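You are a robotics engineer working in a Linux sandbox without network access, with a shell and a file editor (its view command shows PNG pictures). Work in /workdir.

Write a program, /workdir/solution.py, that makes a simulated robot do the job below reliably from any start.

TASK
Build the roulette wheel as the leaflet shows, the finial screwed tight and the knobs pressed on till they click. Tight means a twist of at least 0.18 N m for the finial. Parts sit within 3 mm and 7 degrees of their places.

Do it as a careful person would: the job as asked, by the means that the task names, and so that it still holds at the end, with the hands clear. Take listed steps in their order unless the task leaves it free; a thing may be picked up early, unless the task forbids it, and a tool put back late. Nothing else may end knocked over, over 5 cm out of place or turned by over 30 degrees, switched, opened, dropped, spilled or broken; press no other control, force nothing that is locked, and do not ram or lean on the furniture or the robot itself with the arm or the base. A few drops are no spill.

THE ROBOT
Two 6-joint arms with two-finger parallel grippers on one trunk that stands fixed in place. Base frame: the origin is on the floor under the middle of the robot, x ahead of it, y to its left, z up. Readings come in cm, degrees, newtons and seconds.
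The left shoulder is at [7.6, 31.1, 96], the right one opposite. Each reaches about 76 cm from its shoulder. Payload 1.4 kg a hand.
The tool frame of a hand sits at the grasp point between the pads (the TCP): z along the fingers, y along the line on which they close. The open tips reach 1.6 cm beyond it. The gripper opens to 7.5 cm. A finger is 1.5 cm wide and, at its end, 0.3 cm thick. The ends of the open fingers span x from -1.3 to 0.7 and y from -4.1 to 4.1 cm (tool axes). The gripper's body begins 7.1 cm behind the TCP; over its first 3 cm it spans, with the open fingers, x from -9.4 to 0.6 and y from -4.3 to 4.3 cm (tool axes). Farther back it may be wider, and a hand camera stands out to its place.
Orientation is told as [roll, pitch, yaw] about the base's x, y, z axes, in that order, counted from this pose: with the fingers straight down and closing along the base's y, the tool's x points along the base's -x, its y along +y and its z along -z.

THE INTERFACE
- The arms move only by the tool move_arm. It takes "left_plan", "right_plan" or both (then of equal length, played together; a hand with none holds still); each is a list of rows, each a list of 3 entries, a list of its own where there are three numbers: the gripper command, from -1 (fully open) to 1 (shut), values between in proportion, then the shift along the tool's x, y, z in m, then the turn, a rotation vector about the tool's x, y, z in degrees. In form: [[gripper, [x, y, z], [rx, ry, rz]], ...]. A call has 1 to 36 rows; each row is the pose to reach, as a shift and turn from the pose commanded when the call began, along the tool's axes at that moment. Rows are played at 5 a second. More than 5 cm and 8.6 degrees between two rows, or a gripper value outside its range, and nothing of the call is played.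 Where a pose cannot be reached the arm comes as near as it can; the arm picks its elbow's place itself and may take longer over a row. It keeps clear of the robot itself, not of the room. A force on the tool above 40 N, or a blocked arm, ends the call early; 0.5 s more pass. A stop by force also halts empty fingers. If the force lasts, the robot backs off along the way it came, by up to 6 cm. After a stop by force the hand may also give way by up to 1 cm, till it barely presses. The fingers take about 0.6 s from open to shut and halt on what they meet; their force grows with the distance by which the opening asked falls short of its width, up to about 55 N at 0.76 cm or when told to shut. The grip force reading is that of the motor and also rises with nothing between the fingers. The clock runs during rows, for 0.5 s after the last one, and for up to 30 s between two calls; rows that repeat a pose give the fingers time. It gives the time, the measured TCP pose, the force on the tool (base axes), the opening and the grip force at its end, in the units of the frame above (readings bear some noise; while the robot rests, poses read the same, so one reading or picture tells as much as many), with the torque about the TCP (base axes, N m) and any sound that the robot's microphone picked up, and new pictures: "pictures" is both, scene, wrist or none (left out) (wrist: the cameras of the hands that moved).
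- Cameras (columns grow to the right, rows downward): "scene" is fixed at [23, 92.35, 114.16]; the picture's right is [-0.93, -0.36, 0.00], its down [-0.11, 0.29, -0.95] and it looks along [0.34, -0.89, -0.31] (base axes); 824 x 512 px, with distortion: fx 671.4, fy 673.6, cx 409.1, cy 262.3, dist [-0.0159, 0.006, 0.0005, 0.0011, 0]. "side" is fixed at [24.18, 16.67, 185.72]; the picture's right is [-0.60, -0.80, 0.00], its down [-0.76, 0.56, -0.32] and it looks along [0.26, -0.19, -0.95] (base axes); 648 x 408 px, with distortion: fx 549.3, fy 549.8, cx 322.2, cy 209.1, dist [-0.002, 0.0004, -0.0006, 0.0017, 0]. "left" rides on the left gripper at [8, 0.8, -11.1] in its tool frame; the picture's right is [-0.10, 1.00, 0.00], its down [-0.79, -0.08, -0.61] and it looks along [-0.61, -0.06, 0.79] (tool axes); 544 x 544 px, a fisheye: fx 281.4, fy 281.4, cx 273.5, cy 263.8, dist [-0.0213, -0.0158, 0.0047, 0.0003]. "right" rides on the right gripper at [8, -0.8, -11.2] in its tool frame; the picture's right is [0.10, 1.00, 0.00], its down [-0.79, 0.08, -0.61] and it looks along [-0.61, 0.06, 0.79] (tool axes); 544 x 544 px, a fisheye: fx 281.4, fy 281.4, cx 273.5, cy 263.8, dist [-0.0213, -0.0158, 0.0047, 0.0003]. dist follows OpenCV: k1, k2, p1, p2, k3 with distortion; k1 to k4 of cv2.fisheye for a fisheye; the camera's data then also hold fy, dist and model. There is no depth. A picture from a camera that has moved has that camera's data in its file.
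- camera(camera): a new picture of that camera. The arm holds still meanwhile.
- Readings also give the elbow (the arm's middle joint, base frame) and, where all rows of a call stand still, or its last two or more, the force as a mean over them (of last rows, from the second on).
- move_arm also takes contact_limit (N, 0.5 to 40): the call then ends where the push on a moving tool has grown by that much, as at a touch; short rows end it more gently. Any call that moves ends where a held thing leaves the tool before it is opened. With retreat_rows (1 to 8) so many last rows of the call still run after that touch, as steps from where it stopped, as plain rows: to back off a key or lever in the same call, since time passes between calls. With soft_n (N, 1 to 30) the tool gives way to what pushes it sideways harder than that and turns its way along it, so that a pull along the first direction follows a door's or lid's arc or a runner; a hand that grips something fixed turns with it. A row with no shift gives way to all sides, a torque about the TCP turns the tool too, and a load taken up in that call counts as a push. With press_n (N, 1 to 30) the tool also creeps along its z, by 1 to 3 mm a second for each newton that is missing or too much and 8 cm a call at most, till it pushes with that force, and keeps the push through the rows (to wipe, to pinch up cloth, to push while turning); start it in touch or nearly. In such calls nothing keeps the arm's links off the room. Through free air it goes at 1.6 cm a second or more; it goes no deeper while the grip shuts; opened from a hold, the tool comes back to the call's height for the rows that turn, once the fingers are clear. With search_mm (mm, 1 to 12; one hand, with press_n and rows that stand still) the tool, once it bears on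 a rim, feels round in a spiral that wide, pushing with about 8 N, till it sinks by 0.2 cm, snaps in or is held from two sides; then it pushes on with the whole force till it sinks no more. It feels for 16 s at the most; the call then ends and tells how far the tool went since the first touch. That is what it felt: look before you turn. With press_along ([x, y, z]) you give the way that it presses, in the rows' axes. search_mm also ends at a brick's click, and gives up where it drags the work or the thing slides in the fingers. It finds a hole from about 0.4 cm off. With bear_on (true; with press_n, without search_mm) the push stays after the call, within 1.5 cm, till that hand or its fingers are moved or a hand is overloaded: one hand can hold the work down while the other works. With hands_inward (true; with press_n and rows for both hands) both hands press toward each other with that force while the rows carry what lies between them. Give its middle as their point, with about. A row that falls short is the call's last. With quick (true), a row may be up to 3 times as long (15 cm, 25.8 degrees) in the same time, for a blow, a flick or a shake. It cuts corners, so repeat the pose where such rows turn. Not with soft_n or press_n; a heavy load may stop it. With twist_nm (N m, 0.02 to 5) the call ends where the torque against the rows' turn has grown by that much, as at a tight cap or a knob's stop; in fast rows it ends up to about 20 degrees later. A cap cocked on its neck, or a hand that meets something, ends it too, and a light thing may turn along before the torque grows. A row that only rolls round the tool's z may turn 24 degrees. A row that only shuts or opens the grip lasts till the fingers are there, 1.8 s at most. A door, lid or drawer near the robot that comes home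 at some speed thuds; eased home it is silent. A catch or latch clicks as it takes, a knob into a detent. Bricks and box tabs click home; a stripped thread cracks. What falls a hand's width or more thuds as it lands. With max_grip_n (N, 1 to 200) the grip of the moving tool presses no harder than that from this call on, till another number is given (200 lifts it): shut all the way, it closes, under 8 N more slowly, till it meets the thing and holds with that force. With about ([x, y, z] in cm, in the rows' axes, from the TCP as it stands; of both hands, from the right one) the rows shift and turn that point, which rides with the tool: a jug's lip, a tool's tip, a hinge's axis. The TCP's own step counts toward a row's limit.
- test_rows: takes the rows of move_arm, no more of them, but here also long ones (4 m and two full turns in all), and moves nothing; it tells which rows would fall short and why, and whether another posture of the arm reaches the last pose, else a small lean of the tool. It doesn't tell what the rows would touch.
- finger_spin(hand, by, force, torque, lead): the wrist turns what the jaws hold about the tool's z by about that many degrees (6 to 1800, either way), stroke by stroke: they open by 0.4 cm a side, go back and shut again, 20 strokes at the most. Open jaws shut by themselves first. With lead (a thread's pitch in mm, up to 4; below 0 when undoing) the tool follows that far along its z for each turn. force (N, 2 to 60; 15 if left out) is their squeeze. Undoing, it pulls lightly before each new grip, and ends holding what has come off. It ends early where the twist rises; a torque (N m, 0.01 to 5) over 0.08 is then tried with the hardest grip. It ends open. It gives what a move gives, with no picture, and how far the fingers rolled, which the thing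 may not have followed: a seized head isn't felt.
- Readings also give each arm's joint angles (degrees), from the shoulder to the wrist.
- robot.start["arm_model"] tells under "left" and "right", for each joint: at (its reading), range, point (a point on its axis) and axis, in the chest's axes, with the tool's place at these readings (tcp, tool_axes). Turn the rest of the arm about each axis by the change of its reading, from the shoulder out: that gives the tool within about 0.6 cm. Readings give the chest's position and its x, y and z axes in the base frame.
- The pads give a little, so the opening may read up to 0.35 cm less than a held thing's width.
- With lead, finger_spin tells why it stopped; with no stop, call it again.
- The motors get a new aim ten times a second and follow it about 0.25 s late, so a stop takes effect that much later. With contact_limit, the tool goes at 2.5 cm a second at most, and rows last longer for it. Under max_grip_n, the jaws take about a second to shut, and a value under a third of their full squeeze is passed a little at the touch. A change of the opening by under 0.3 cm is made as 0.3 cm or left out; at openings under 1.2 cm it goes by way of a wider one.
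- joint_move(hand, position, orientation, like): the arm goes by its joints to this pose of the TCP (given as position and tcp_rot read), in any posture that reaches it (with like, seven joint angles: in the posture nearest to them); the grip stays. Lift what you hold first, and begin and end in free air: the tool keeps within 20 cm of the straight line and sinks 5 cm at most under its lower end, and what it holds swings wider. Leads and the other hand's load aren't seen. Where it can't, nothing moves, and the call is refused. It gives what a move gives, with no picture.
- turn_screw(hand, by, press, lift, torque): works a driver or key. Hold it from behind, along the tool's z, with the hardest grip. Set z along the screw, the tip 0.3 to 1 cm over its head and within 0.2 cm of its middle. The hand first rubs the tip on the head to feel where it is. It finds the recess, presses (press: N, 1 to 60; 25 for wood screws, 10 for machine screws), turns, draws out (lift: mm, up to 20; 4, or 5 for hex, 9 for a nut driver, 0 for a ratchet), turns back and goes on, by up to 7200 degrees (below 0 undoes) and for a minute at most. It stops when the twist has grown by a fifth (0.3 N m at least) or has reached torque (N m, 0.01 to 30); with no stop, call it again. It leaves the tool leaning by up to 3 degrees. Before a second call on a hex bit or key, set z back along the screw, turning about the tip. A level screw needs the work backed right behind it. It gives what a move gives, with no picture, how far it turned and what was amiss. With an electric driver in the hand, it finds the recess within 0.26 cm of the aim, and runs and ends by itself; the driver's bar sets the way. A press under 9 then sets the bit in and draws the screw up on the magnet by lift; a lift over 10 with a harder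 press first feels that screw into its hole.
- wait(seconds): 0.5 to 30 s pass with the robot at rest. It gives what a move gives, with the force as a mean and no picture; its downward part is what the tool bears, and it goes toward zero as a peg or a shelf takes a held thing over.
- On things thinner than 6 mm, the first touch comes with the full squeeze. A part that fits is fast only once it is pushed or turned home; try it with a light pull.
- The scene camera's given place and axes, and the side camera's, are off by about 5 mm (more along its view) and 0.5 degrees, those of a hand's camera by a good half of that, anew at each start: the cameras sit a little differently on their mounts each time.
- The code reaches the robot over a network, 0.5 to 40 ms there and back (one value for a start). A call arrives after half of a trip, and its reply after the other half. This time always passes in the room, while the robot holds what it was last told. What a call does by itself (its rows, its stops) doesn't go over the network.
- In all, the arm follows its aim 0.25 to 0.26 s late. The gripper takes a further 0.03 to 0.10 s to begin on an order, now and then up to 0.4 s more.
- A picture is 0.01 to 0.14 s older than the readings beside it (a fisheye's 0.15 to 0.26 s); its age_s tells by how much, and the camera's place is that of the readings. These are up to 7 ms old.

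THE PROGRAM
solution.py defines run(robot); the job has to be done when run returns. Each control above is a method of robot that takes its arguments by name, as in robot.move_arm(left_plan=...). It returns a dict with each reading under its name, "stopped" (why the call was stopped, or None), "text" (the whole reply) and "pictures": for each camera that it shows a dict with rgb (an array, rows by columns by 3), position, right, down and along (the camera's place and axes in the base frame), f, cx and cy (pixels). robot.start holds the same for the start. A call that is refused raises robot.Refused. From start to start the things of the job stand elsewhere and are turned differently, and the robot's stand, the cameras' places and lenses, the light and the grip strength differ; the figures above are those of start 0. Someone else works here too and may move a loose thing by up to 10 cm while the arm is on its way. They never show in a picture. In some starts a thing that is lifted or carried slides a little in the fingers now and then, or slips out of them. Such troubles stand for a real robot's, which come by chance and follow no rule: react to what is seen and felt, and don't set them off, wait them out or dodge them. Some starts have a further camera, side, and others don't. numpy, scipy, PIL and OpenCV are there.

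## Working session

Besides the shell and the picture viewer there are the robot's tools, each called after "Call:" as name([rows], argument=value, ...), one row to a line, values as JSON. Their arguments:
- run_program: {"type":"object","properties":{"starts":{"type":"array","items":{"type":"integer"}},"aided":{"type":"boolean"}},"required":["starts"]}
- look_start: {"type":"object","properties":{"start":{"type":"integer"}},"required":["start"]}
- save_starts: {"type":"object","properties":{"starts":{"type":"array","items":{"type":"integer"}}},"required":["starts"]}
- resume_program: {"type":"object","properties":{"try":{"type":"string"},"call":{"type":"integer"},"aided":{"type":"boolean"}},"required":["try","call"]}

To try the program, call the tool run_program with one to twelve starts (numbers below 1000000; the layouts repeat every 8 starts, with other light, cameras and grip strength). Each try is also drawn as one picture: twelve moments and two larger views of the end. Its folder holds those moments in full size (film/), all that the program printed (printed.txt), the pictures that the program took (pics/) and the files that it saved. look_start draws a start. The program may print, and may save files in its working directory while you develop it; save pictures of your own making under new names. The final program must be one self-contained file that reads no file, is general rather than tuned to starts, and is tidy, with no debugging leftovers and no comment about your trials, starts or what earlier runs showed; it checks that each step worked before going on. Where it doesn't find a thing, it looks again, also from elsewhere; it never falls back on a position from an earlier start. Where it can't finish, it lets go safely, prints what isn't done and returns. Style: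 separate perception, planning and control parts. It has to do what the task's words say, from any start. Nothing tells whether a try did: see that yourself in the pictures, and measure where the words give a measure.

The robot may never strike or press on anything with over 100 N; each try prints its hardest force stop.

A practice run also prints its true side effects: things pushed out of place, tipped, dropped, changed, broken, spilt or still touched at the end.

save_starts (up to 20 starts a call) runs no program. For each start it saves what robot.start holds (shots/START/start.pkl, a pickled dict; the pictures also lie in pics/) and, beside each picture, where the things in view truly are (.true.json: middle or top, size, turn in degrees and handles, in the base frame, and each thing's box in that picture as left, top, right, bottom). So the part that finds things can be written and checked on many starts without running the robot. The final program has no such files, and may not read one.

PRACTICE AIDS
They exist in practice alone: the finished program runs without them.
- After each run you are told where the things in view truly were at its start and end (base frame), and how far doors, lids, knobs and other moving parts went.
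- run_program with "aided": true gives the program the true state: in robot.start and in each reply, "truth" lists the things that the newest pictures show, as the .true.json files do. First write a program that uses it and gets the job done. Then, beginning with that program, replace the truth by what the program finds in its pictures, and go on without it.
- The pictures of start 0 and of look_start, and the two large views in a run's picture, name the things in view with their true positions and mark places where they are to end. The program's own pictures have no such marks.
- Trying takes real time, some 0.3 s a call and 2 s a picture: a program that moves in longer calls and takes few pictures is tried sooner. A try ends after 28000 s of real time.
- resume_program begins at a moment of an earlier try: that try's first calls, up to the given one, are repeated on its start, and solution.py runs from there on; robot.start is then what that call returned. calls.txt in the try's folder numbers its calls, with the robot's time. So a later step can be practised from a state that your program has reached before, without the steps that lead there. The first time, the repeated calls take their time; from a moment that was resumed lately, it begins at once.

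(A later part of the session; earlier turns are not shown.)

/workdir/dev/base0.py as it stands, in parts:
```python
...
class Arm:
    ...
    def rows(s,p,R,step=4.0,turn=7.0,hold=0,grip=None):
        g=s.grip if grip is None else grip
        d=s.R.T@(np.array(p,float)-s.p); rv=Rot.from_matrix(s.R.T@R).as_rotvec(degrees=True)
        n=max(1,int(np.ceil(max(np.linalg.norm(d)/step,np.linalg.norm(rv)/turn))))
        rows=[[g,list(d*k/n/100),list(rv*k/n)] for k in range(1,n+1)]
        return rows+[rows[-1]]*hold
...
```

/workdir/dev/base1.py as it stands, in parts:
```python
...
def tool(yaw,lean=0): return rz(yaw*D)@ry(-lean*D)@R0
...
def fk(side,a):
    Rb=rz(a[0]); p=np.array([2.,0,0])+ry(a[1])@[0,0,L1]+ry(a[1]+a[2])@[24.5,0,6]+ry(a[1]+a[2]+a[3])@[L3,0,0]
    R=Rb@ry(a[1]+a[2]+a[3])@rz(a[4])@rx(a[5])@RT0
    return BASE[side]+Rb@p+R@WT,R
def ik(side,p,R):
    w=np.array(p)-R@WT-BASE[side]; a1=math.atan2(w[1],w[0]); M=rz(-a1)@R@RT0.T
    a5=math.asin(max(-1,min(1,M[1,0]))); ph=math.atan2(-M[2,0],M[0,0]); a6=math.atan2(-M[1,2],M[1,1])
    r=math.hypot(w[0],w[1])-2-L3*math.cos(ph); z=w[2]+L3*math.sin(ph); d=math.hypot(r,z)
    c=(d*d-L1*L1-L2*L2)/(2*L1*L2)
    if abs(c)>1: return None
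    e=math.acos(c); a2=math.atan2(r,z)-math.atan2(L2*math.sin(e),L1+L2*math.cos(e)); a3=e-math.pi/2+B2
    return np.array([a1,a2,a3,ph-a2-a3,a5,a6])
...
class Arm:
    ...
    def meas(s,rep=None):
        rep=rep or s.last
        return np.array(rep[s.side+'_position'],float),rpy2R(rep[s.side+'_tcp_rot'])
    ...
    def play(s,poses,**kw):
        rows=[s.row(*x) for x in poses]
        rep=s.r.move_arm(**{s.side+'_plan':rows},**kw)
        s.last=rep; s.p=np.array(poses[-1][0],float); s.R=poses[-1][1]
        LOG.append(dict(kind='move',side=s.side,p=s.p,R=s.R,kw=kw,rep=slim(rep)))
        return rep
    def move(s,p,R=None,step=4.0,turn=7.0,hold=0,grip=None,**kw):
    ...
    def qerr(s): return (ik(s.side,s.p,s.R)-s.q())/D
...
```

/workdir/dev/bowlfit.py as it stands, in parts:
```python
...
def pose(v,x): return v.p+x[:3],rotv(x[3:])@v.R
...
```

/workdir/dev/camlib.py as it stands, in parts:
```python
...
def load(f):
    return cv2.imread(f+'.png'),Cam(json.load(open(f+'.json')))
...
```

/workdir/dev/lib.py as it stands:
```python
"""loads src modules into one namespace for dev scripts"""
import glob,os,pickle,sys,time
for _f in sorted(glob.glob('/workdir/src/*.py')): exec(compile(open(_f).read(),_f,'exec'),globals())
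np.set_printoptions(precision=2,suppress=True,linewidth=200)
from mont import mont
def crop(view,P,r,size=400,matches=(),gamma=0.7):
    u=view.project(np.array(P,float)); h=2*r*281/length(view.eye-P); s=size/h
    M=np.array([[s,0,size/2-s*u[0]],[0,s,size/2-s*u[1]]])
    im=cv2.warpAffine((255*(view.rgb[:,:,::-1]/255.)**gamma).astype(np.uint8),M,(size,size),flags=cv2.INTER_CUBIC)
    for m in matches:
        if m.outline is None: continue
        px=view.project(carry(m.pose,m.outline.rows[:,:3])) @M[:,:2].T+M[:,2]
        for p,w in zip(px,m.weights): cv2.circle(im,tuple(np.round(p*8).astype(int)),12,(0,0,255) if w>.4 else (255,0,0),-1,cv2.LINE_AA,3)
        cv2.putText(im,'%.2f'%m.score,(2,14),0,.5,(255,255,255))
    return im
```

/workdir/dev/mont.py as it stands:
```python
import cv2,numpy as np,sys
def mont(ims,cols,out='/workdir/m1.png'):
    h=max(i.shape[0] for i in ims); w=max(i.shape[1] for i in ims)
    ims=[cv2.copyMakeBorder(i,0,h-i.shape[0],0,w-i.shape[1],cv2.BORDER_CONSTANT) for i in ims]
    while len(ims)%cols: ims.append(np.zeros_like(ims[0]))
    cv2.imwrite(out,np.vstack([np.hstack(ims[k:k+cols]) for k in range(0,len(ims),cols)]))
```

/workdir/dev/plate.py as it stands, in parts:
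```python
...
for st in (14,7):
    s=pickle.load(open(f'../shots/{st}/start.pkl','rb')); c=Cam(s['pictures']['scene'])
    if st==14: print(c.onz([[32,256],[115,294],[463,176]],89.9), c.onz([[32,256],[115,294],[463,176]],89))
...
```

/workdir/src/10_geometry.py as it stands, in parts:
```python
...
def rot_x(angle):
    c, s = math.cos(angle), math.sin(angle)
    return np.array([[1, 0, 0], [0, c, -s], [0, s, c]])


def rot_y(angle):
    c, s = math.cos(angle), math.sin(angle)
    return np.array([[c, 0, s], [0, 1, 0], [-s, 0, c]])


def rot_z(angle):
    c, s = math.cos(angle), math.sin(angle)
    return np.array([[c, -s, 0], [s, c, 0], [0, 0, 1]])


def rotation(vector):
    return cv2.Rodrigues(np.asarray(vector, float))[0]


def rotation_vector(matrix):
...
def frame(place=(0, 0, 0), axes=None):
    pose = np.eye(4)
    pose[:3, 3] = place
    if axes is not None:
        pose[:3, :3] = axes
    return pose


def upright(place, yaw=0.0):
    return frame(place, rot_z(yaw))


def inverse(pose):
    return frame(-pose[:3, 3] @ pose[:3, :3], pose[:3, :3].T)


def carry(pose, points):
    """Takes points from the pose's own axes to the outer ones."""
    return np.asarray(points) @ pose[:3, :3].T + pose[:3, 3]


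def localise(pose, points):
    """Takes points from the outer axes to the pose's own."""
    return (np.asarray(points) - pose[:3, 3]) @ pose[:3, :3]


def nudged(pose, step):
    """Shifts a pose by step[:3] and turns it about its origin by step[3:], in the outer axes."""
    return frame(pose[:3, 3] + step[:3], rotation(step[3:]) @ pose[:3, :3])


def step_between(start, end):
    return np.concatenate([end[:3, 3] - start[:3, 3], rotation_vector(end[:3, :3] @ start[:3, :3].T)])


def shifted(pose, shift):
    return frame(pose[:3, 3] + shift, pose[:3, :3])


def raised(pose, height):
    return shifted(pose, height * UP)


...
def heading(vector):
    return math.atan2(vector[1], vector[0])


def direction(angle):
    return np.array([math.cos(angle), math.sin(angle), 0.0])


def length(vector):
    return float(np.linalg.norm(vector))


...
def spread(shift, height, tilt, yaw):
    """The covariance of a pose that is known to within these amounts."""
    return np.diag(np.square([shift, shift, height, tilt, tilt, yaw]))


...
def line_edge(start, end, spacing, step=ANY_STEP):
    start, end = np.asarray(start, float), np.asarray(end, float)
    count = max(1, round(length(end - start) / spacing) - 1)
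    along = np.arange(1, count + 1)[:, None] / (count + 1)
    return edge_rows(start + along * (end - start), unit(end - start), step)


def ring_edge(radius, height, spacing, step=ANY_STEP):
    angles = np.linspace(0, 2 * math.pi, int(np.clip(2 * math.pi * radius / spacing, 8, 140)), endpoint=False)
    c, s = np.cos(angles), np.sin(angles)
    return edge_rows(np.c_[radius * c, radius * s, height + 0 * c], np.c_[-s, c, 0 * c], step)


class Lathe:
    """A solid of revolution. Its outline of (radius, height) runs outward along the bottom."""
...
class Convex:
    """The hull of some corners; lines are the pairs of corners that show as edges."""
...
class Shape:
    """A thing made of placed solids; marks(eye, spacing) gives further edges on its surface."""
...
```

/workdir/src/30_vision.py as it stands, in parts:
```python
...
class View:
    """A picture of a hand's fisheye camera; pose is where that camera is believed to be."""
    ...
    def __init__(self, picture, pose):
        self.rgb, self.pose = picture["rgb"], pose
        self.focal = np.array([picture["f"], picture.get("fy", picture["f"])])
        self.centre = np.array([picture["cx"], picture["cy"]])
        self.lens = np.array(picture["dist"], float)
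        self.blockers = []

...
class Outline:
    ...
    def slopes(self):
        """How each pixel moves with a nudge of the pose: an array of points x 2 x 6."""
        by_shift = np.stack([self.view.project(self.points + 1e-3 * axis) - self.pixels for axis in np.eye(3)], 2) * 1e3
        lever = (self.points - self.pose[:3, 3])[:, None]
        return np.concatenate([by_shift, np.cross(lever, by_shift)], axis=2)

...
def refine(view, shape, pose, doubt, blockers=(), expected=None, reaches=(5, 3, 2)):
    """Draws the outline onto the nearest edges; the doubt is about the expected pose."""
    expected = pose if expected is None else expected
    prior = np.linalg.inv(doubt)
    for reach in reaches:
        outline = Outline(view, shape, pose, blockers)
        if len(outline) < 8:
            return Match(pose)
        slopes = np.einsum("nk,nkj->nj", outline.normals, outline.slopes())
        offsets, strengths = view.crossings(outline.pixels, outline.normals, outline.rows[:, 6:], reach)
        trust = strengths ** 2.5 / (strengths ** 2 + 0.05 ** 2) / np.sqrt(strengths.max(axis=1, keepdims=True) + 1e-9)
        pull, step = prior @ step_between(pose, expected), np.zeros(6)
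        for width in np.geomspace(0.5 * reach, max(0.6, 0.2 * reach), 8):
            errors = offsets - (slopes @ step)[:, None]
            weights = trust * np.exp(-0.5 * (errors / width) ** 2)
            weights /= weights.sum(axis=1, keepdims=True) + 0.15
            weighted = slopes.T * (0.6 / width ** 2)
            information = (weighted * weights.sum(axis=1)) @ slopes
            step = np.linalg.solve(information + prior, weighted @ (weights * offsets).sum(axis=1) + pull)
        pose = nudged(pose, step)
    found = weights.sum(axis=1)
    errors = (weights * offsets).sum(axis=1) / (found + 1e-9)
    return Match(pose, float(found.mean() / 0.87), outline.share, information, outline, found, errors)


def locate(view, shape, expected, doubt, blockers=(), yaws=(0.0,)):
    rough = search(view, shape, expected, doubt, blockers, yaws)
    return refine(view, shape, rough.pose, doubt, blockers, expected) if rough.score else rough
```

```bash
cd /workdir/src
cat > 20_models.py <<'E'
# ======================================================================================
# Models of the parts and of the robot. A part's origin is the middle of its underside.
# ======================================================================================

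SLOT_RADIUS, SLOT_HEIGHT = 11.0, 3.93
SLOTS = [upright(SLOT_RADIUS * direction(k * 45 * DEG) + SLOT_HEIGHT * UP, (45 * k + 90 * (1 - k % 2)) * DEG)
         for k in range(8)]
PINS = [4.55 * direction(k * 90 * DEG) for k in range(4)]


def rectangle_edges(place, half_length, half_width, spacing, step=ANY_STEP):
    corners = carry(place, np.array([[1, 1, 0], [-1, 1, 0], [-1, -1, 0], [1, -1, 0]]) * (half_length, half_width, 0))
    return [line_edge(a, b, spacing, step) for a, b in zip(corners, np.roll(corners, -1, axis=0))]


def bowl_marks(eye, spacing):
    yield ring_edge(9.37, 3.58, spacing, (1, 0, 0.5))
    yield ring_edge(12.66, 4.03, spacing, (-1, 0, -1))
    yield ring_edge(14.18, 5.71, 2 * spacing, (1, 0, 1))
    yield ring_edge(14.71, 5.71, 2 * spacing, (-1, 0, -1))
    for slot in SLOTS:
        yield from rectangle_edges(raised(slot, 0.04), 0.6, 0.3, min(spacing, 0.2), (1, 0, 0))
        yield from rectangle_edges(raised(slot, 0.04), 0.95, 0.61, min(spacing, 0.3))


BOWL = Shape([Lathe([(0, 0), (15.15, 0), (15.15, 5.3), (14.8, 5.65), (14.0, 5.65), (12.7, 3.98), (9.4, 3.54),
                     (9.4, 1.1), (0.6, 1.1), (0.6, 4.0), (0.4, 4.3), (0, 4.3)])], bowl_marks)

DEFLECTOR = Shape([
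    Convex([(x, y, z) for z in (0.9, 1.5) for x, y in
            ((1.3, 0), (0.45, 0.6), (-0.45, 0.6), (-1.3, 0), (-0.45, -0.6), (0.45, -0.6))]
           + [(0.45, 0, 1.95), (-0.45, 0, 1.95)],
           [(6, 7), (7, 8), (8, 9), (9, 10), (10, 11), (11, 6), (12, 13), (12, 6), (12, 7), (12, 11),
            (13, 8), (13, 9), (13, 10)]),
    box((-0.55, 0.55), (-0.25, 0.25), (0, 0.9))])

BEARING = Shape([Lathe([(0.65, 0), (1.5, 0), (1.5, 1.0), (1.33, 1.0), (0.85, 1.0), (0.65, 1.0)], (1, 2, 3, 4, 5), (1,))])

ROTOR = Shape([Lathe([(0, 0), (9.05, 0), (9.05, 1.6), (7.3, 1.3), (5.7, 1.3), (1.5, 2.8), (1.5, 4.4), (0.4, 4.4),
                      (0.4, 10.1), (0, 10.1)], (2, 4, 5, 6, 8), (5, 7))])

TURRET = Shape([Lathe([(0.44, 0), (1.5, 0), (1.5, 0.2), (1.05, 0.6), (0.95, 2.6), (1.15, 3.2), (1.15, 3.4),
                       (0.44, 3.4)], (2, 3, 6, 7), (3,))])

CROSS = Shape([Lathe([(0.44, 0), (1.2, 0), (1.2, 1.1), (0.44, 1.1)], (1, 2, 3), (1,))]
              + [(solid, upright(pin, heading(pin))) for pin in PINS for solid in (
                  box((-3.4, -0.55), (-0.3, 0.3), (0, 0.5), [(1, 5), (3, 7)]),
                  Lathe([(0, 0), (0.65, 0), (0.65, 0.5), (0.25, 0.5), (0.25, 1.4), (0, 1.4)], (2, 4), (3,)))])

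FINIAL = Shape([Lathe([(0, 0), (1.3, 0), (1.3, 1.35), (0.35, 2.2), (0.55, 2.6), (0.15, 3.4), (0, 3.4)],
                      (1, 2, 4, 5), (1, 2, 4))])

KNOB = Shape([Lathe([(0, 0), (0.65, 0), (0.75, 0.5), (0.75, 1.1), (0.4, 1.8), (0, 1.8)], (1, 3, 4), (1, 2, 3))])

# ---- the hand, in the tool's axes ------------------------------------------------------

FINGER_FRONT, FINGER_TIP = 0.55, 1.65
FINGER_BACK = [(1.6, 0.30), (1.0, 0.42), (0.3, 0.53), (-0.8, 0.735), (-1.35, 0.92), (-1.87, 1.125), (-2.78, 1.52),
               (-3.64, 1.845), (-4.36, 2.165)]


def finger_slant(z):
    return -0.58 - 0.89 * (FINGER_TIP - z)


def finger_piece(side, sections):
    return Convex([(x, side * y, z) for z, thickness in sections
                   for x in (FINGER_FRONT, finger_slant(z)) for y in (0.03, 0.03 + thickness)])


FINGER_PIECES = [(side, finger_piece(side, sections)) for side in (-1, 1)
                 for sections in ([(FINGER_TIP, 0.3), (-0.8, 0.735)], [(-0.8, 0.735), (-6.5, 3.0)])]


def fingers(gap):
    return Shape([(piece, frame((0, side * gap / 2, 0))) for side, piece in FINGER_PIECES])


class FingerLines:
    """The outline of the open fingers as their own camera sees it."""

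    def __init__(self, gap):
        self.gap = gap

    def edges(self, eye, spacing):
        found = []
        for side in (-1, 1):
            inner = side * (self.gap / 2 + 0.03)
            back = [(FINGER_FRONT, inner + side * thickness, z) for z, thickness in FINGER_BACK]
            found += [line_edge(a, b, spacing) for a, b in zip(back, back[1:])]
            found.append(line_edge((finger_slant(1.4), inner, 1.4), (finger_slant(-1.7), inner, -1.7), spacing))
            found.append(line_edge((FINGER_FRONT, inner, 1.0), (FINGER_FRONT, inner, -4.0), spacing))
        return np.vstack(found)


# ---- the arm ---------------------------------------------------------------------------

UPPER_ARM, FOREARM, WRIST_LINK = 26.4, np.array([24.5, 0.0, 6.0]), 7.4
SHOULDER_OUT, HAND_OFFSET = 2.0, np.array([4.4, 0.0, 16.63])
FLANGE_TO_TOOL = np.array([[0.0, 0, 1], [0, 1, 0], [-1, 0, 0]])
HAND_DOWN = np.diag([-1.0, 1, -1])
JOINT_LOW = np.array([-140, -86, -70, -86, -86, -116]) * DEG
JOINT_HIGH = np.array([140, 116, 83, 86, 86, 116]) * DEG


def hand_axes(yaw, lean=0.0):
    """Fingers down and closing across the yaw, their tips leaning out along it."""
    return rot_z(yaw) @ rot_y(-lean) @ HAND_DOWN


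def arm_points(base, joints):
    """The shoulder, elbow, pitch joint and wrist, and the tool's axes."""
    swing = rot_z(joints[0])
    shoulder = base + swing[:, 0] * SHOULDER_OUT
    elbow = shoulder + swing @ rot_y(joints[1])[:, 2] * UPPER_ARM
    pitch = elbow + swing @ rot_y(joints[1] + joints[2]) @ FOREARM
    axes = swing @ rot_y(joints[1] + joints[2] + joints[3])
    wrist = pitch + axes[:, 0] * WRIST_LINK
    return shoulder, elbow, pitch, wrist, axes @ rot_z(joints[4]) @ rot_x(joints[5]) @ FLANGE_TO_TOOL


def tool_pose(base, joints):
    *_, wrist, axes = arm_points(base, joints)
    return frame(wrist + axes @ HAND_OFFSET, axes)


def joints_for(base, pose):
    """The joint angles, elbow up, that put the tool at a pose; None if it is too far."""
    wrist = pose[:3, 3] - pose[:3, :3] @ HAND_OFFSET - base
    swing = heading(wrist)
    axes = rot_z(-swing) @ pose[:3, :3] @ FLANGE_TO_TOOL.T
    pitch = math.atan2(-axes[2, 0], axes[0, 0])
    out = math.hypot(wrist[0], wrist[1]) - SHOULDER_OUT - WRIST_LINK * math.cos(pitch)
    up = wrist[2] + WRIST_LINK * math.sin(pitch)
    forearm = math.hypot(FOREARM[0], FOREARM[2])
    cosine = (out ** 2 + up ** 2 - UPPER_ARM ** 2 - forearm ** 2) / (2 * UPPER_ARM * forearm)
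    if abs(cosine) > 1:
        return None
    bend = math.acos(cosine)
    shoulder = math.atan2(out, up) - math.atan2(forearm * math.sin(bend), UPPER_ARM + forearm * cosine)
    elbow = bend - math.atan2(FOREARM[0], FOREARM[2])
    return np.array([swing, shoulder, elbow, pitch - shoulder - elbow,
                     math.asin(min(1.0, max(-1.0, axes[1, 0]))), math.atan2(-axes[1, 2], axes[1, 1])])
E
cd ../dev; cat >> lib.py <<'E'
BASES={'left':np.array([6,30,96.]),'right':np.array([6,-30,96.])}
def read_pose_(rep,side): return frame(rep[side+'_position'],Rotation.from_euler('xyz',rep[side+'_tcp_rot'],degrees=True).as_matrix()@HAND_DOWN)
def cam_pose_(pic):
    u,_,vt=np.linalg.svd(np.array([pic['right'],pic['down'],pic['along']],float).T); return frame(pic['position'],u@vt)
def logpics(run,tag=None): return [e for e in pickle.load(open(f'/workdir/runs/{run}/log.pkl','rb')) if e['kind']=='pic' and (tag is None or e['tag']==tag)]
E
cat > t_mount.py <<'E'
from lib import *
def mount_fit(L,side,show=None):
    H=np.zeros((6,6)); V=[]
    for e in L:
        m=inverse(read_pose_(e['rep'],side))@cam_pose_(e['pic']); V.append((View(e['pic'],m),FingerLines(e['rep'][side+'_finger_gap'])))
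    doubt=spread(.35,.35,.4*DEG,.4*DEG)
    out=[]
    for v,s in V:
        t=time.time(); m=locate(v,s,np.eye(4),doubt); out.append(m); print(s.gap,step_between(np.eye(4),m.pose)*[1,1,1,57,57,57],round(m.score,2),np.sqrt(np.diag(np.linalg.inv(m.information+np.linalg.inv(doubt))))*[1,1,1,57,57,57],round(time.time()-t,2))
    return V,out
for side in SIDES:
    L=[e for e in logpics('007_start18','finger') if e['side']==side]; V,out=mount_fit(L,side)
mont([crop(v,[0,0,-1.],8,600,[m]) for (v,s),m in list(zip(V,out))[:4:2]],2)
for run in('006_start18','004_start10','009_start19','009_start20'):
  try: print(run); mount_fit([e for e in logpics(run) if e['side']=='right'][::9][:5],'right')
  except Exception as ex: print(ex)
E
python t_mount.py
```

```text
7.51 [-0.35 -0.14 -0.11  0.04 -0.3   0.25] 0.78 [0.01 0.01 0.03 0.13 0.19 0.19] 0.09
6.0 [-0.35 -0.15 -0.13  0.03 -0.36  0.19] 0.79 [0.01 0.01 0.03 0.12 0.2  0.18] 0.09
4.49 [-0.28 -0.22 -0.26 -0.07 -0.55 -0.5 ] 0.76 [0.02 0.01 0.04 0.11 0.22 0.17] 0.09
2.99 [-0.39 -0.24 -0.   -0.34 -0.26 -1.31] 0.76 [0.02 0.01 0.05 0.11 0.24 0.17] 0.08
1.51 [-0.26 -0.18 -0.36  0.   -0.6  -0.03] 0.81 [0.04 0.01 0.07 0.1  0.26 0.15] 0.08
0.81 [-0.28 -0.19 -0.29  0.05 -0.55 -0.15] 0.77 [0.06 0.01 0.11 0.11 0.28 0.16] 0.09
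0.0 [-1.02 -0.29  0.54  0.21 -0.76  0.33] 0.78 [0.14 0.02 0.22 0.12 0.32 0.17] 0.08
7.45 [-0.35 -0.19 -0.12  0.12 -0.35  0.32] 0.8 [0.01 0.01 0.03 0.12 0.19 0.18] 0.1
7.51 [ 0.24 -0.46 -0.01 -0.02 -0.15  0.09] 0.83 [0.01 0.01 0.03 0.11 0.18 0.15] 0.1
6.0 [ 0.29 -0.49 -0.09 -0.19 -0.26 -0.2 ] 0.84 [0.01 0.01 0.03 0.1  0.19 0.15] 0.09
4.49 [ 0.28 -0.47 -0.1  -0.12 -0.28  0.08] 0.83 [0.01 0.01 0.03 0.1  0.2  0.15] 0.09
2.99 [ 0.3  -0.47 -0.14 -0.02 -0.33  0.23] 0.78 [0.02 0.01 0.04 0.1  0.22 0.15] 0.09
1.51 [ 0.07 -0.41  0.34  0.14 -0.01  1.45] 0.82 [0.03 0.   0.08 0.1  0.26 0.16] 0.09
0.81 [ 0.16 -0.43  0.15 -0.15 -0.19  0.53] 0.85 [0.05 0.01 0.11 0.1  0.27 0.16] 0.09
0.0 [-0.47 -0.41  0.74 -0.18 -0.71  0.03] 0.73 [0.13 0.01 0.22 0.12 0.31 0.18] 0.09
7.51 [ 0.26 -0.47 -0.03  0.08 -0.16  0.29] 0.84 [0.01 0.01 0.03 0.11 0.18 0.15] 0.09
006_start18
7.51 [ 0.26 -0.42 -0.02  0.08 -0.04  0.27] 0.82 [0.01 0.01 0.03 0.12 0.18 0.16] 0.06
7.51 [ 0.22 -0.37 -0.02  0.1  -0.22  0.41] 0.84 [0.01 0.01 0.03 0.11 0.18 0.15] 0.06
7.51 [ 0.2  -0.46 -0.01 -0.06 -0.26 -0.19] 0.83 [0.01 0.01 0.03 0.11 0.18 0.15] 0.07
7.51 [ 0.24 -0.47  0.   -0.02 -0.18  0.1 ] 0.82 [0.01 0.01 0.03 0.11 0.18 0.15] 0.07
7.51 [ 0.24 -0.47 -0.01 -0.23 -0.22 -0.3 ] 0.81 [0.01 0.01 0.03 0.11 0.18 0.15] 0.07
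004_start10
[Errno 2] No such file or directory: '/workdir/runs/004_start10/log.pkl'
009_start19
7.51 [-0.69 -0.02  0.1  -0.07 -0.38 -0.43] 0.7 [0.01 0.01 0.03 0.14 0.21 0.21] 0.07
7.51 [-0.69 -0.04  0.05 -0.05 -0.46 -0.18] 0.71 [0.01 0.01 0.03 0.14 0.21 0.2 ] 0.07
7.51 [-0.66 -0.01  0.09 -0.01 -0.46 -0.08] 0.73 [0.01 0.01 0.03 0.13 0.21 0.2 ] 0.08
7.51 [-0.67  0.02  0.1   0.11 -0.47  0.09] 0.71 [0.01 0.01 0.03 0.14 0.21 0.21] 0.08
7.51 [-0.69  0.    0.06  0.17 -0.55  0.28] 0.72 [0.01 0.01 0.03 0.14 0.21 0.21] 0.06
009_start20
7.49 [ 0.26  0.54 -0.54  0.49 -0.15  0.08] 0.78 [0.01 0.01 0.03 0.12 0.18 0.17] 0.06
7.49 [ 0.24  0.57 -0.52  0.44 -0.11 -0.04] 0.78 [0.01 0.01 0.03 0.12 0.18 0.17] 0.05
7.49 [ 0.21  0.53 -0.52  0.41 -0.11 -0.01] 0.76 [0.01 0.01 0.03 0.12 0.18 0.17] 0.06
7.49 [ 0.26  0.52 -0.52  0.29 -0.17 -0.16] 0.76 [0.01 0.01 0.03 0.12 0.18 0.18] 0.06
7.49 [ 0.25  0.53 -0.51  0.31 -0.15 -0.11] 0.76 [0.01 0.01 0.03 0.12 0.18 0.17] 0.07
```

View /workdir/m1.png

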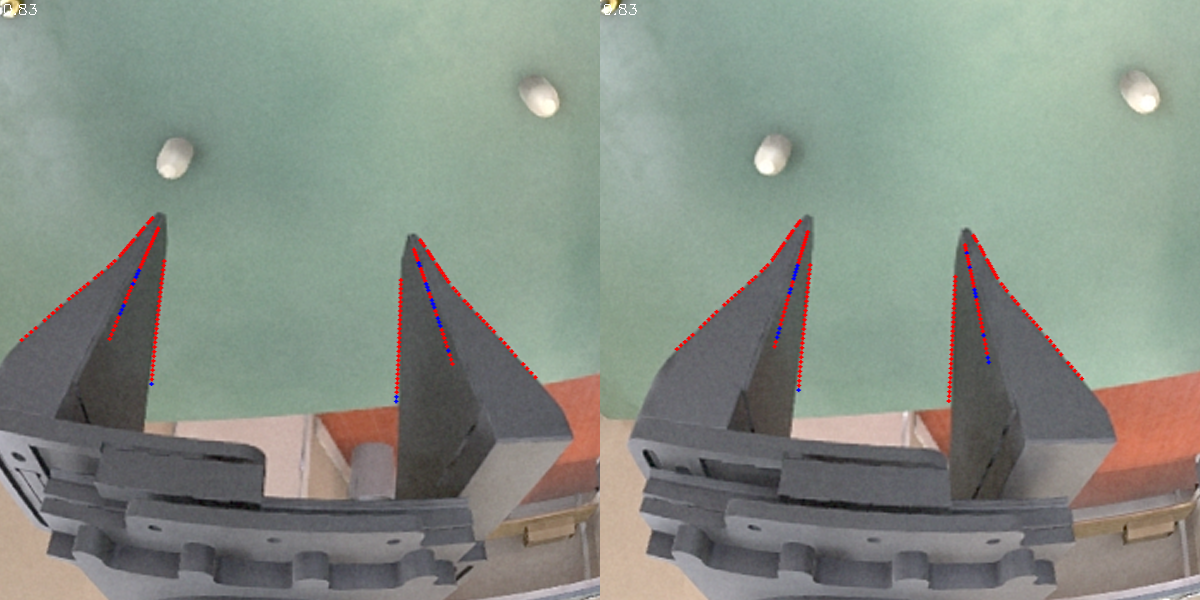

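```bash
cd /workdir/dev; cat > ba.py <<'E'
from lib import *
from scipy.spatial import cKDTree
def ba(build,params,sig,obs,groups,own,iters=5,verbose=True):
    """obs: dict(view,group,arg,blockers); groups: name->[pose,doubt]; own: per-view doubt; sig: prior sigma per param"""
    keys=[k for k in params if sig.get(k,sig['*'])>0]; p0=dict(params); P=dict(params); G=list(groups); exp={g:groups[g][0].copy() for g in G}
    Wo=np.linalg.inv(own)
    for it in range(iters):
        n=len(keys)+6*len(G); H=np.zeros((n,n)); b=np.zeros(n); cache={}; M=[]
        for o in obs:
            a=o.get('arg')
            if a not in cache: cache[a]=[build(P,a)]+[build({**P,k:P[k]+2e-3},a) for k in keys]
            S=cache[a]; v=o['view']; T=groups[o['group']][0]; bl=o.get('blockers',())
            if it==0 or 'T' not in o: m=locate(v,S[0],T,own+groups[o['group']][1],bl,o.get('yaws',(0.,)))
            else: m=refine(v,S[0],o['T'],own*(4 if it<2 else 1),bl,T,(3,2))
            M.append(m)
            if m.outline is None or m.score<o.get('min',.3): continue
            o['T']=m.pose; ol=m.outline; eye=localise(ol.pose,v.eye); sp=3.0*length(v.eye-ol.pose[:3,3])/v.focal[0]
            sl=np.einsum('nk,nkj->nj',ol.normals,ol.slopes()); Jp=[]
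            for s in S[1:]:
                r=s.edges(eye,sp); key=lambda r:np.c_[r[:,:3],r[:,3:6]*.05]; d,i=cKDTree(key(r)).query(key(ol.rows)); dP=(r[i,:3]-ol.rows[:,:3])*(d<0.02)[:,None]/2e-3
                Jp.append((sl[:,:3]*(dP@ol.pose[:3,:3].T)).sum(1))
            # errors = Jp dp + sl (dg + u), u own; pose offset of outline from group
            e=m.errors+sl@step_between(T,ol.pose); W=m.weights/0.5**2*0.5
            J=np.c_[np.array(Jp).T.reshape(len(sl),-1),sl]; A=(sl.T*W)@sl+Wo; B=(J.T*W)@sl
            g=len(keys)+6*G.index(o['group']); idx=np.r_[np.arange(len(keys)),g+np.arange(6)]
            H[np.ix_(idx,idx)]+=(J.T*W)@J-B@np.linalg.solve(A,B.T); b[idx]+=J.T@(W*e)-B@np.linalg.solve(A,sl.T@(W*e))
        for j,k in enumerate(keys): w=1/sig.get(k,sig['*'])**2; H[j,j]+=w; b[j]+=w*(p0[k]-P[k])
        for j,g in enumerate(G):
            s=slice(len(keys)+6*j,len(keys)+6*j+6); w=np.linalg.inv(groups[g][1]); H[s,s]+=w; b[s]+=w@step_between(groups[g][0],exp[g])
        d=np.linalg.solve(H,b); sd=np.sqrt(np.diag(np.linalg.inv(H)))
        for j,k in enumerate(keys): P[k]+=d[j]
        for j,g in enumerate(G): groups[g][0]=nudged(groups[g][0],d[len(keys)+6*j:][:6])
    if verbose:
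        print('score',np.round([m.score for m in M],2)); print(', '.join('%s=%.3f'%(k,P[k])+('' if k not in keys or sd[keys.index(k)]<.02 else '?') for k in P))
    return P,M
E
cat > ba_finger.py <<'E'
from ba import *
ZS=[1.5,0.3,-0.8,-1.6,-2.8,-4.4]
class FL:
    def __init__(s,P,gap): s.P=P; s.gap=gap
    def edges(s,eye,sp):
        P=s.P; found=[]
        for side in(-1,1):
            inner=side*(s.gap/2+P['in']); back=[(P['xb'],side*(s.gap/2+P['t%d'%i]),z) for i,z in enumerate(ZS)]
            found+=[line_edge(a,b,sp) for a,b in zip(back,back[1:])]
            found.append(line_edge((P['s0'],inner,1.4),(P['s1'],inner,-1.7),sp))
            found.append(line_edge((P['x'],inner,1.0),(P['x'],inner,-4.0),sp))
            found.append(line_edge((P['x'],inner+side*.02,P['tip']),(P['x'],inner+side*.22,P['tip']),0.05))
            found.append(line_edge((.45,inner,P['tip2']),(-.5,inner,P['tip2']),0.25))
        return np.vstack(found)
P=dict(x=.55,xb=.55,tip=1.65,tip2=1.65,s0=-.8,s1=-3.56,**{'in':.03},**{'t%d'%i:t for i,t in enumerate([.35,.56,.77,1.05,1.55,2.2])})
obs=[];groups={}
def add(pic,rep,side,g):
    m=inverse(read_pose_(rep,side))@cam_pose_(pic); obs.append(dict(view=View(pic,m),group=g,arg=rep[side+'_finger_gap'])); groups[g]=[np.eye(4),spread(.35,.35,.3*DEG,.3*DEG)]
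for e in logpics('007_start18','finger'):
    if e['rep'][e['side']+'_finger_gap']>2.5: add(e['pic'],e['rep'],e['side'],'18'+e['side'])
for run in('009_start19','009_start20'):
    for e in logpics(run)[::30]: add(e['pic'],e['rep'],'right',run)
for k in range(16):
    s=pickle.load(open(f'../shots/{k}/start.pkl','rb'))
    for side in SIDES: add(s['pictures'][side],s,side,f'{k}{side}')
P,M=ba(FL,P,{'*':.1},obs,groups,spread(.005,.005,.02*DEG,.02*DEG),6)
X=np.array([step_between(np.eye(4),g[0])*[1,1,1,57,57,57] for g in groups.values()]); print(X.mean(0),X.std(0)); print(X[:8])
mont([crop(obs[k]['view'],carry(M[k].pose,[0,s*obs[k]['arg']/2,1.]),1.5,300,[M[k]]) for k in(0,7,12,20) for s in(-1,1)],4)
E
python ba_finger.py
```

```text
score [0.82 0.83 0.79 0.78 0.84 0.86 0.88 0.88 0.83 0.88 0.75 0.76 0.73 0.83 0.82 0.79 0.88 0.62 0.85 0.82 0.82 0.88 0.82 0.8  0.84 0.84 0.83 0.82 0.9  0.84 0.87 0.83 0.85 0.85 0.87 0.88 0.83 0.86 0.86
 0.88 0.87 0.85 0.84 0.83 0.84 0.89 0.81 0.84]
x=0.612?, xb=0.631?, tip=1.784?, tip2=1.916?, s0=-1.178?, s1=-3.296?, in=0.060, t0=0.334, t1=0.555, t2=0.730, t3=1.027, t4=1.530, t5=2.190
[-0.06 -0.07 -0.13  0.06 -0.12  0.05] [0.29 0.19 0.27 0.24 0.19 0.15]
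[[-0.43 -0.19 -0.06  0.08 -0.1   0.1 ]
 [ 0.19 -0.47  0.02 -0.12  0.08  0.06]
 [-0.76  0.    0.16  0.04 -0.25  0.12]
 [ 0.18  0.56 -0.46  0.44  0.1   0.3 ]
 [-0.04  0.03 -0.26  0.4  -0.29  0.22]
 [-0.31 -0.02 -0.2  -0.62  0.04 -0.17]
 [-0.21 -0.28  0.21  0.31  0.03 -0.14]
 [-0.16 -0.08  0.07 -0.28 -0.1   0.03]]
```

View /workdir/m1.png

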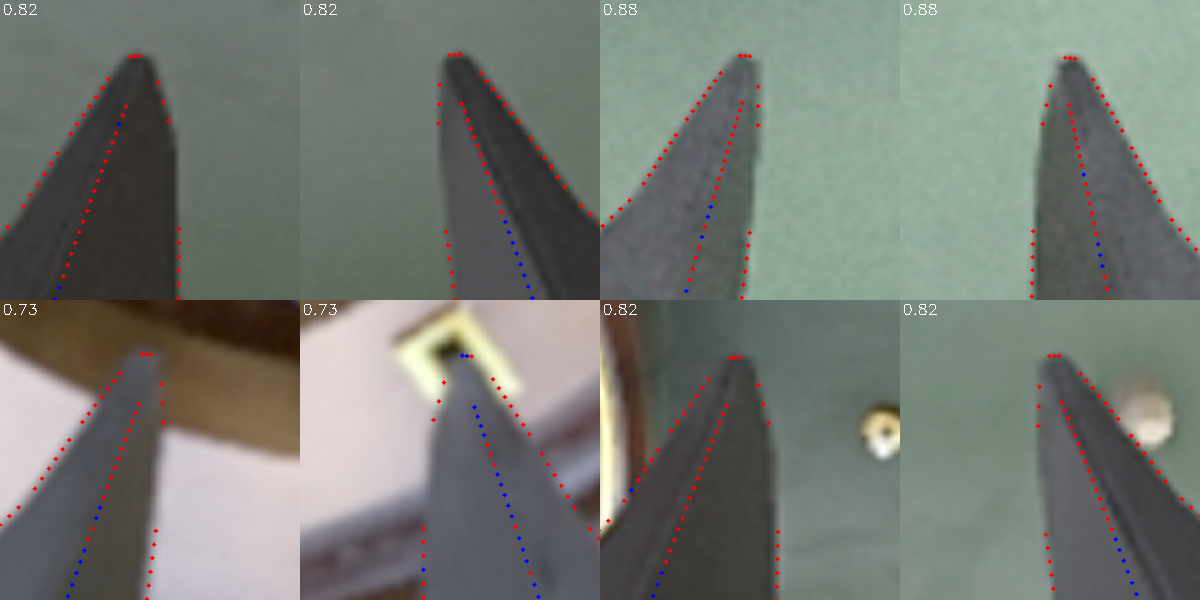

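```bash
cd /workdir/dev; python - <<'E'
import re
s=open('../src/20_models.py').read()
a=s.index('FINGER_BACK = '); b=s.index('def finger_slant')
s=s[:a]+'''FINGER_BACK = [(0.334, 1.37), (0.555, 0.17), (0.73, -0.93), (1.027, -1.73), (1.53, -2.93), (2.19, -4.53)]


'''+s[b:]
a=s.index('        for side in (-1, 1):\n            inner'); b=s.index('        return np.vstack(found)\n\n\n# ---- the arm')
s=s[:a]+'''        for side in (-1, 1):
            back = [(FINGER_FRONT + 0.02, y, z) for y, z in FINGER_BACK]
            lines = [(a, b, spacing) for a, b in zip(back, back[1:])]
            lines += [((-1.24, 0.06, 1.27), (-3.36, 0.06, -1.83), spacing),
                      ((FINGER_FRONT, 0.06, 0.9), (FINGER_FRONT, 0.06, -4.1), spacing),
                      ((FINGER_FRONT, 0.08, FINGER_TIP), (FINGER_FRONT, 0.28, FINGER_TIP), 0.05)]
            for *ends, pace in lines:
                found.append(line_edge(*(np.add(ends, (0, self.gap / 2, 0)) * (1, side, 1)), pace))
'''+s[b:]
open('../src/20_models.py','w').write(s)
E
cat > t_kin.py <<'E'
from ba import *
from scipy.optimize import least_squares
L=logpics('006_start18','bowl'); side='right'
def mount_of(L,side):
    H=np.linalg.inv(spread(.3,.3,.25*DEG,.25*DEG)); D=np.linalg.inv(H); b=np.zeros(6)
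    for e in L:
        m0=inverse(read_pose_(e['rep'],side))@cam_pose_(e['pic']); m=locate(View(e['pic'],m0),FingerLines(e['rep'][side+'_finger_gap']),np.eye(4),D)
        x=step_between(np.eye(4),m.pose); H+=m.information; b+=(m.information+np.linalg.inv(D))@x
    x=np.linalg.solve(H,b); print('mount',x*[1,1,1,57,57,57]); return inverse(nudged(np.eye(4),x))@m0
mount=mount_of([e for e in logpics('007_start18','finger') if e['side']==side and e['rep']['right_finger_gap']>2.5],side)
B0=upright([34.1,-30.6,74],-91*DEG); TH=np.array([0.51,-0.94,1.33,-2.16,-1.96,2.2])*DEG
D=[]
for e in L:
    q=joints_for(BASES[side],read_pose_(e['rep'],side)); T=tool_pose(BASES[side],q+TH); v=View(e['pic'],T@mount); v.blockers=[(fingers(7.5),T,.1)]
    t=time.time(); m=locate(v,BOWL,B0,spread(1,.6,1*DEG,2*DEG)); m=refine(v,BOWL,m.pose,spread(1,1,2*DEG,2*DEG),reaches=(3,2))
    D.append((q,inverse(v.pose)@m.pose,m.information,m.score,v,m,e))
print(time.time()-t,np.round([d[3] for d in D],2)); print(np.sqrt(np.diag(np.linalg.inv(D[5][2])))*[1,1,1,57,57,57])
pickle.dump((mount,[d[:4] for d in D]),open('kin18.pkl','wb'))
mont([crop(D[k][4],B0[:3,3]+[0,0,4],16,700,[D[k][5]]) for k in(3,20)],2)
E
python t_kin.py
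cat > t_kin2.py <<'E'
from lib import *
from scipy.optimize import least_squares
mount,D=pickle.load(open('kin18.pkl','rb')); base=BASES['right']
def fk2(q,p):
    q=q+p['off']+p['gain']*q+p['s1']*np.sin(q)+p['c1']*np.cos(q)+p['s2']*np.sin(2*q)+p['c2']*np.cos(2*q)
    sh,el,pi,wr,ax=arm_points(base,q); cm=wr+ax@[2,0,4]; u=direction(q[0])
    q=q.copy(); q[1]+=p['sag'][0]*((cm-sh)@u+0.7*(el-sh)@u)/40; q[2]+=p['sag'][1]*((cm-el)@u)/25; q[3]+=p['sag'][2]*((cm-pi)@u)/10
    sh,el,pi,wr,ax=arm_points(base,q); T=frame(base+(sh-base)*(1+p['len'][0]/2)+(el-sh)*(1+p['len'][1]/26)+(pi-el)*(1+p['len'][2]/25)+(wr-pi)*(1+p['len'][3]/7)+ax@HAND_OFFSET,ax)
    T=frame(base,rotation([*p['tilt'],0]))@shifted(T,-base)
    return T@nudged(np.eye(4),np.r_[p['tp'],p['tr']])
ALL=dict(off=(6,3*DEG),gain=(6,.02),s1=(6,1*DEG),c1=(6,1*DEG),s2=(6,.5*DEG),c2=(6,.5*DEG),sag=(3,1*DEG),len=(4,.3),tilt=(2,.5*DEG),tp=(3,.3),tr=(3,1*DEG))
def go(use):
    def un(x):
        p={k:np.zeros(n) for k,(n,s) in ALL.items()}; i=4
        for k in use: n,s=ALL[k]; p[k]=x[i:i+n]*s; i+=n
        return p
    def res(x):
        p=un(x); B=upright(np.array([34.1,-30.6,74])+x[:3],-91*DEG+x[3]*DEG); out=[]
        for q,rel,H,sc in D:
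            M=fk2(q,p)@mount@rel; piv=tool_pose(base,q)[:3,3]; E=M@inverse(B)
            out.append(np.r_[carry(E,piv)-piv,rotation_vector(E[:3,:3])/DEG])
        return np.array(out)
    r=least_squares(lambda x:np.r_[(res(x)/[.05,.05,.05,.15,.15,.2]).ravel(),x[:4]/[.05,.05,.05,.5],x[4:]],np.zeros(4+sum(ALL[k][0] for k in use)),loss='soft_l1')
    p=un(r.x); print(use,res(r.x).std(0),round(r.cost),r.x[:4]); print('   ',{k:np.round(p[k]/(DEG if ALL[k][1]<.06 and k!='gain' else 1),3).tolist() for k in use})
    return res(r.x)
go(['off']); go(['off','tp']); go(['off','tp','tr']); go(['off','sag']); go(['off','len']); go(['off','tilt']); go(['off','gain']); go(['off','s1','c1']);  go(['off','gain','tp','tr','sag','len','tilt'])
E
python t_kin2.py
```

```text
mount [ 0.25 -0.47  0.14 -0.13  0.09  0.04]
0.10136914253234863 [0.94 0.93 0.94 0.93 0.88 0.92 0.9  0.92 0.95 0.92 0.95 0.91 0.92 0.91 0.9  0.92 0.89 0.9  0.93 0.91 0.9  0.92 0.92 0.93 0.95 0.94 0.92 0.92 0.94 0.92 0.93 0.92 0.95 0.91 0.89 0.93 0.93 0.94 0.93
 0.94]
[0.01 0.01 0.01 0.09 0.1  0.06]
['off'] [0.09 0.1  0.08 0.15 0.19 0.19] 164 [ 0.2  -0.01 -0.01  0.12]
    {'off': [0.67, -1.658, 1.931, -2.224, -1.914, 2.4]}
['off', 'tp'] [0.08 0.1  0.06 0.15 0.19 0.19] 153 [ 0.34 -0.01 -0.01  0.19]
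    {'off': [0.646, -1.2, 1.495, -2.252, -1.895, 2.312], 'tp': [0.086, 0.008, -0.076]}
['off', 'tp', 'tr'] [0.08 0.1  0.06 0.14 0.17 0.19] 148 [ 0.33 -0.01 -0.01  0.19]
    {'off': [0.648, -1.128, 1.419, -2.146, -1.9, 2.135], 'tp': [0.082, 0.022, -0.083], 'tr': [-0.011, -0.144, 0.177]}
['off', 'sag'] [0.08 0.09 0.04 0.15 0.3  0.19] 145 [ 0.01 -0.    0.04  0.08]
    {'off': [0.675, -2.981, 2.155, -2.17, -1.926, 2.45], 'sag': [1.123, 0.128, 0.394]}
['off', 'len'] [0.06 0.08 0.02 0.15 0.19 0.19] 106 [-0.18 -0.    0.04  0.15]
    {'off': [0.671, -0.445, 0.523, -2.044, -1.902, 2.373], 'len': [-0.635, -0.383, -0.193, -0.374]}
['off', 'tilt'] [0.09 0.1  0.07 0.15 0.2  0.19] 159 [ 0.21 -0.01 -0.    0.11]
    {'off': [0.719, -1.094, 1.906, -2.237, -2.064, 2.423], 'tilt': [0.154, -0.528]}
['off', 'gain'] [0.06 0.08 0.03 0.14 0.24 0.16] 113 [ 0.33 -0.01  0.02  0.12]
    {'off': [0.644, -1.448, 1.843, -1.608, -1.904, 2.392], 'gain': [-0.02, -0.002, -0.01, -0.011, 0.001, -0.001]}
['off', 's1', 'c1'] [0.06 0.08 0.03 0.14 0.23 0.16] 112 [ 0.36 -0.01  0.02  0.12]
    {'off': [0.681, -1.437, 1.049, -2.243, -2.205, 2.271], 's1': [-1.192, -0.12, -0.352, -0.374, 0.066, -0.019], 'c1': [-0.039, 0.055, 0.679, 0.612, 0.307, 0.165]}
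['off', 'gain', 'tp', 'tr', 'sag', 'len', 'tilt'] [0.04 0.07 0.02 0.1  0.14 0.14] 71 [ 0.01 -0.    0.02  0.08]
    {'off': [0.641, 1.517, -0.749, -1.758, -2.033, 2.242], 'gain': [-0.014, 0.013, 0.003, 0.001, -0.005, -0.0], 'tp': [-0.137, 0.039, -0.299], 'tr': [-0.007, -0.28, 0.167], 'sag': [-0.927, 0.565, 0.065], 'len': [-0.548, -0.631, -0.281, -0.221], 'tilt': [0.127, -0.812]}
```

View /workdir/m1.png

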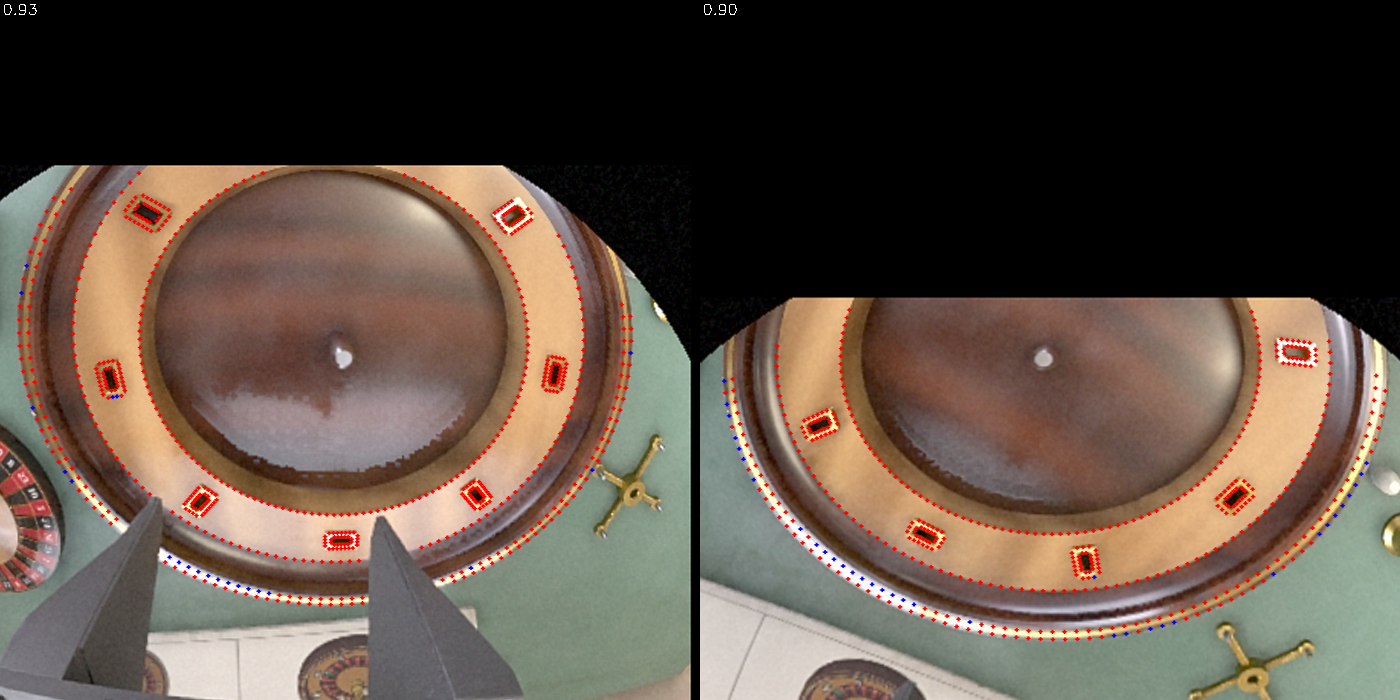

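```bash
cd /workdir; cat dev/base1.py - > solution.py <<'E'
def main(robot):
    a=Arm(robot,'right'); rng=np.random.default_rng(0)
    for P,R in (([34,-30,92],tool(0,0)),([50,-8,92],tool(30,25))):
        a.move(P,R,hold=1)
        for name in ('d1','d3','d8','short','dither','hold'):
            lag=[];err=[]
            for k in range(8):
                p=np.array(P)+rng.normal(size=3)*[.3,.3,.1]
                up=lambda h:(p+[0,0,h],R)
                if name=='d1': rows=[up(1.5)]*3+[up(0)]
                if name=='d3': rows=[up(1.5)]*3+[up(h) for h in(1,.5,0)]
                if name=='d8': rows=[up(1.5)]*3+[up(h) for h in np.linspace(1.4,0,9)]
                if name=='short': rows=[up(.7)]*3+[up(h) for h in(.35,0)]
                if name=='hold': rows=[up(1.5)]*3+[up(h) for h in(1,.5,0)]+[up(0)]*10
                if name=='dither':
                    q=ik('right',p,R); rows=[up(1.5)]*3+[up(h) for h in(1,.5,0)]+[fk('right',q+np.array([.5,1.2,1.1,.8,.6,.5])*D*(-1)**i*(1-i/12)) for i in range(12)]+[up(0)]
                t=time.time(); rep=a.play(rows); lag.append(a.qerr()); err.append(a.meas()[0]-p)
            print(name,np.mean(lag,0),np.std(lag,0),np.mean(err,0),np.std(err,0),round(time.time()-t,2))
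E
```

```text
(no output)
```

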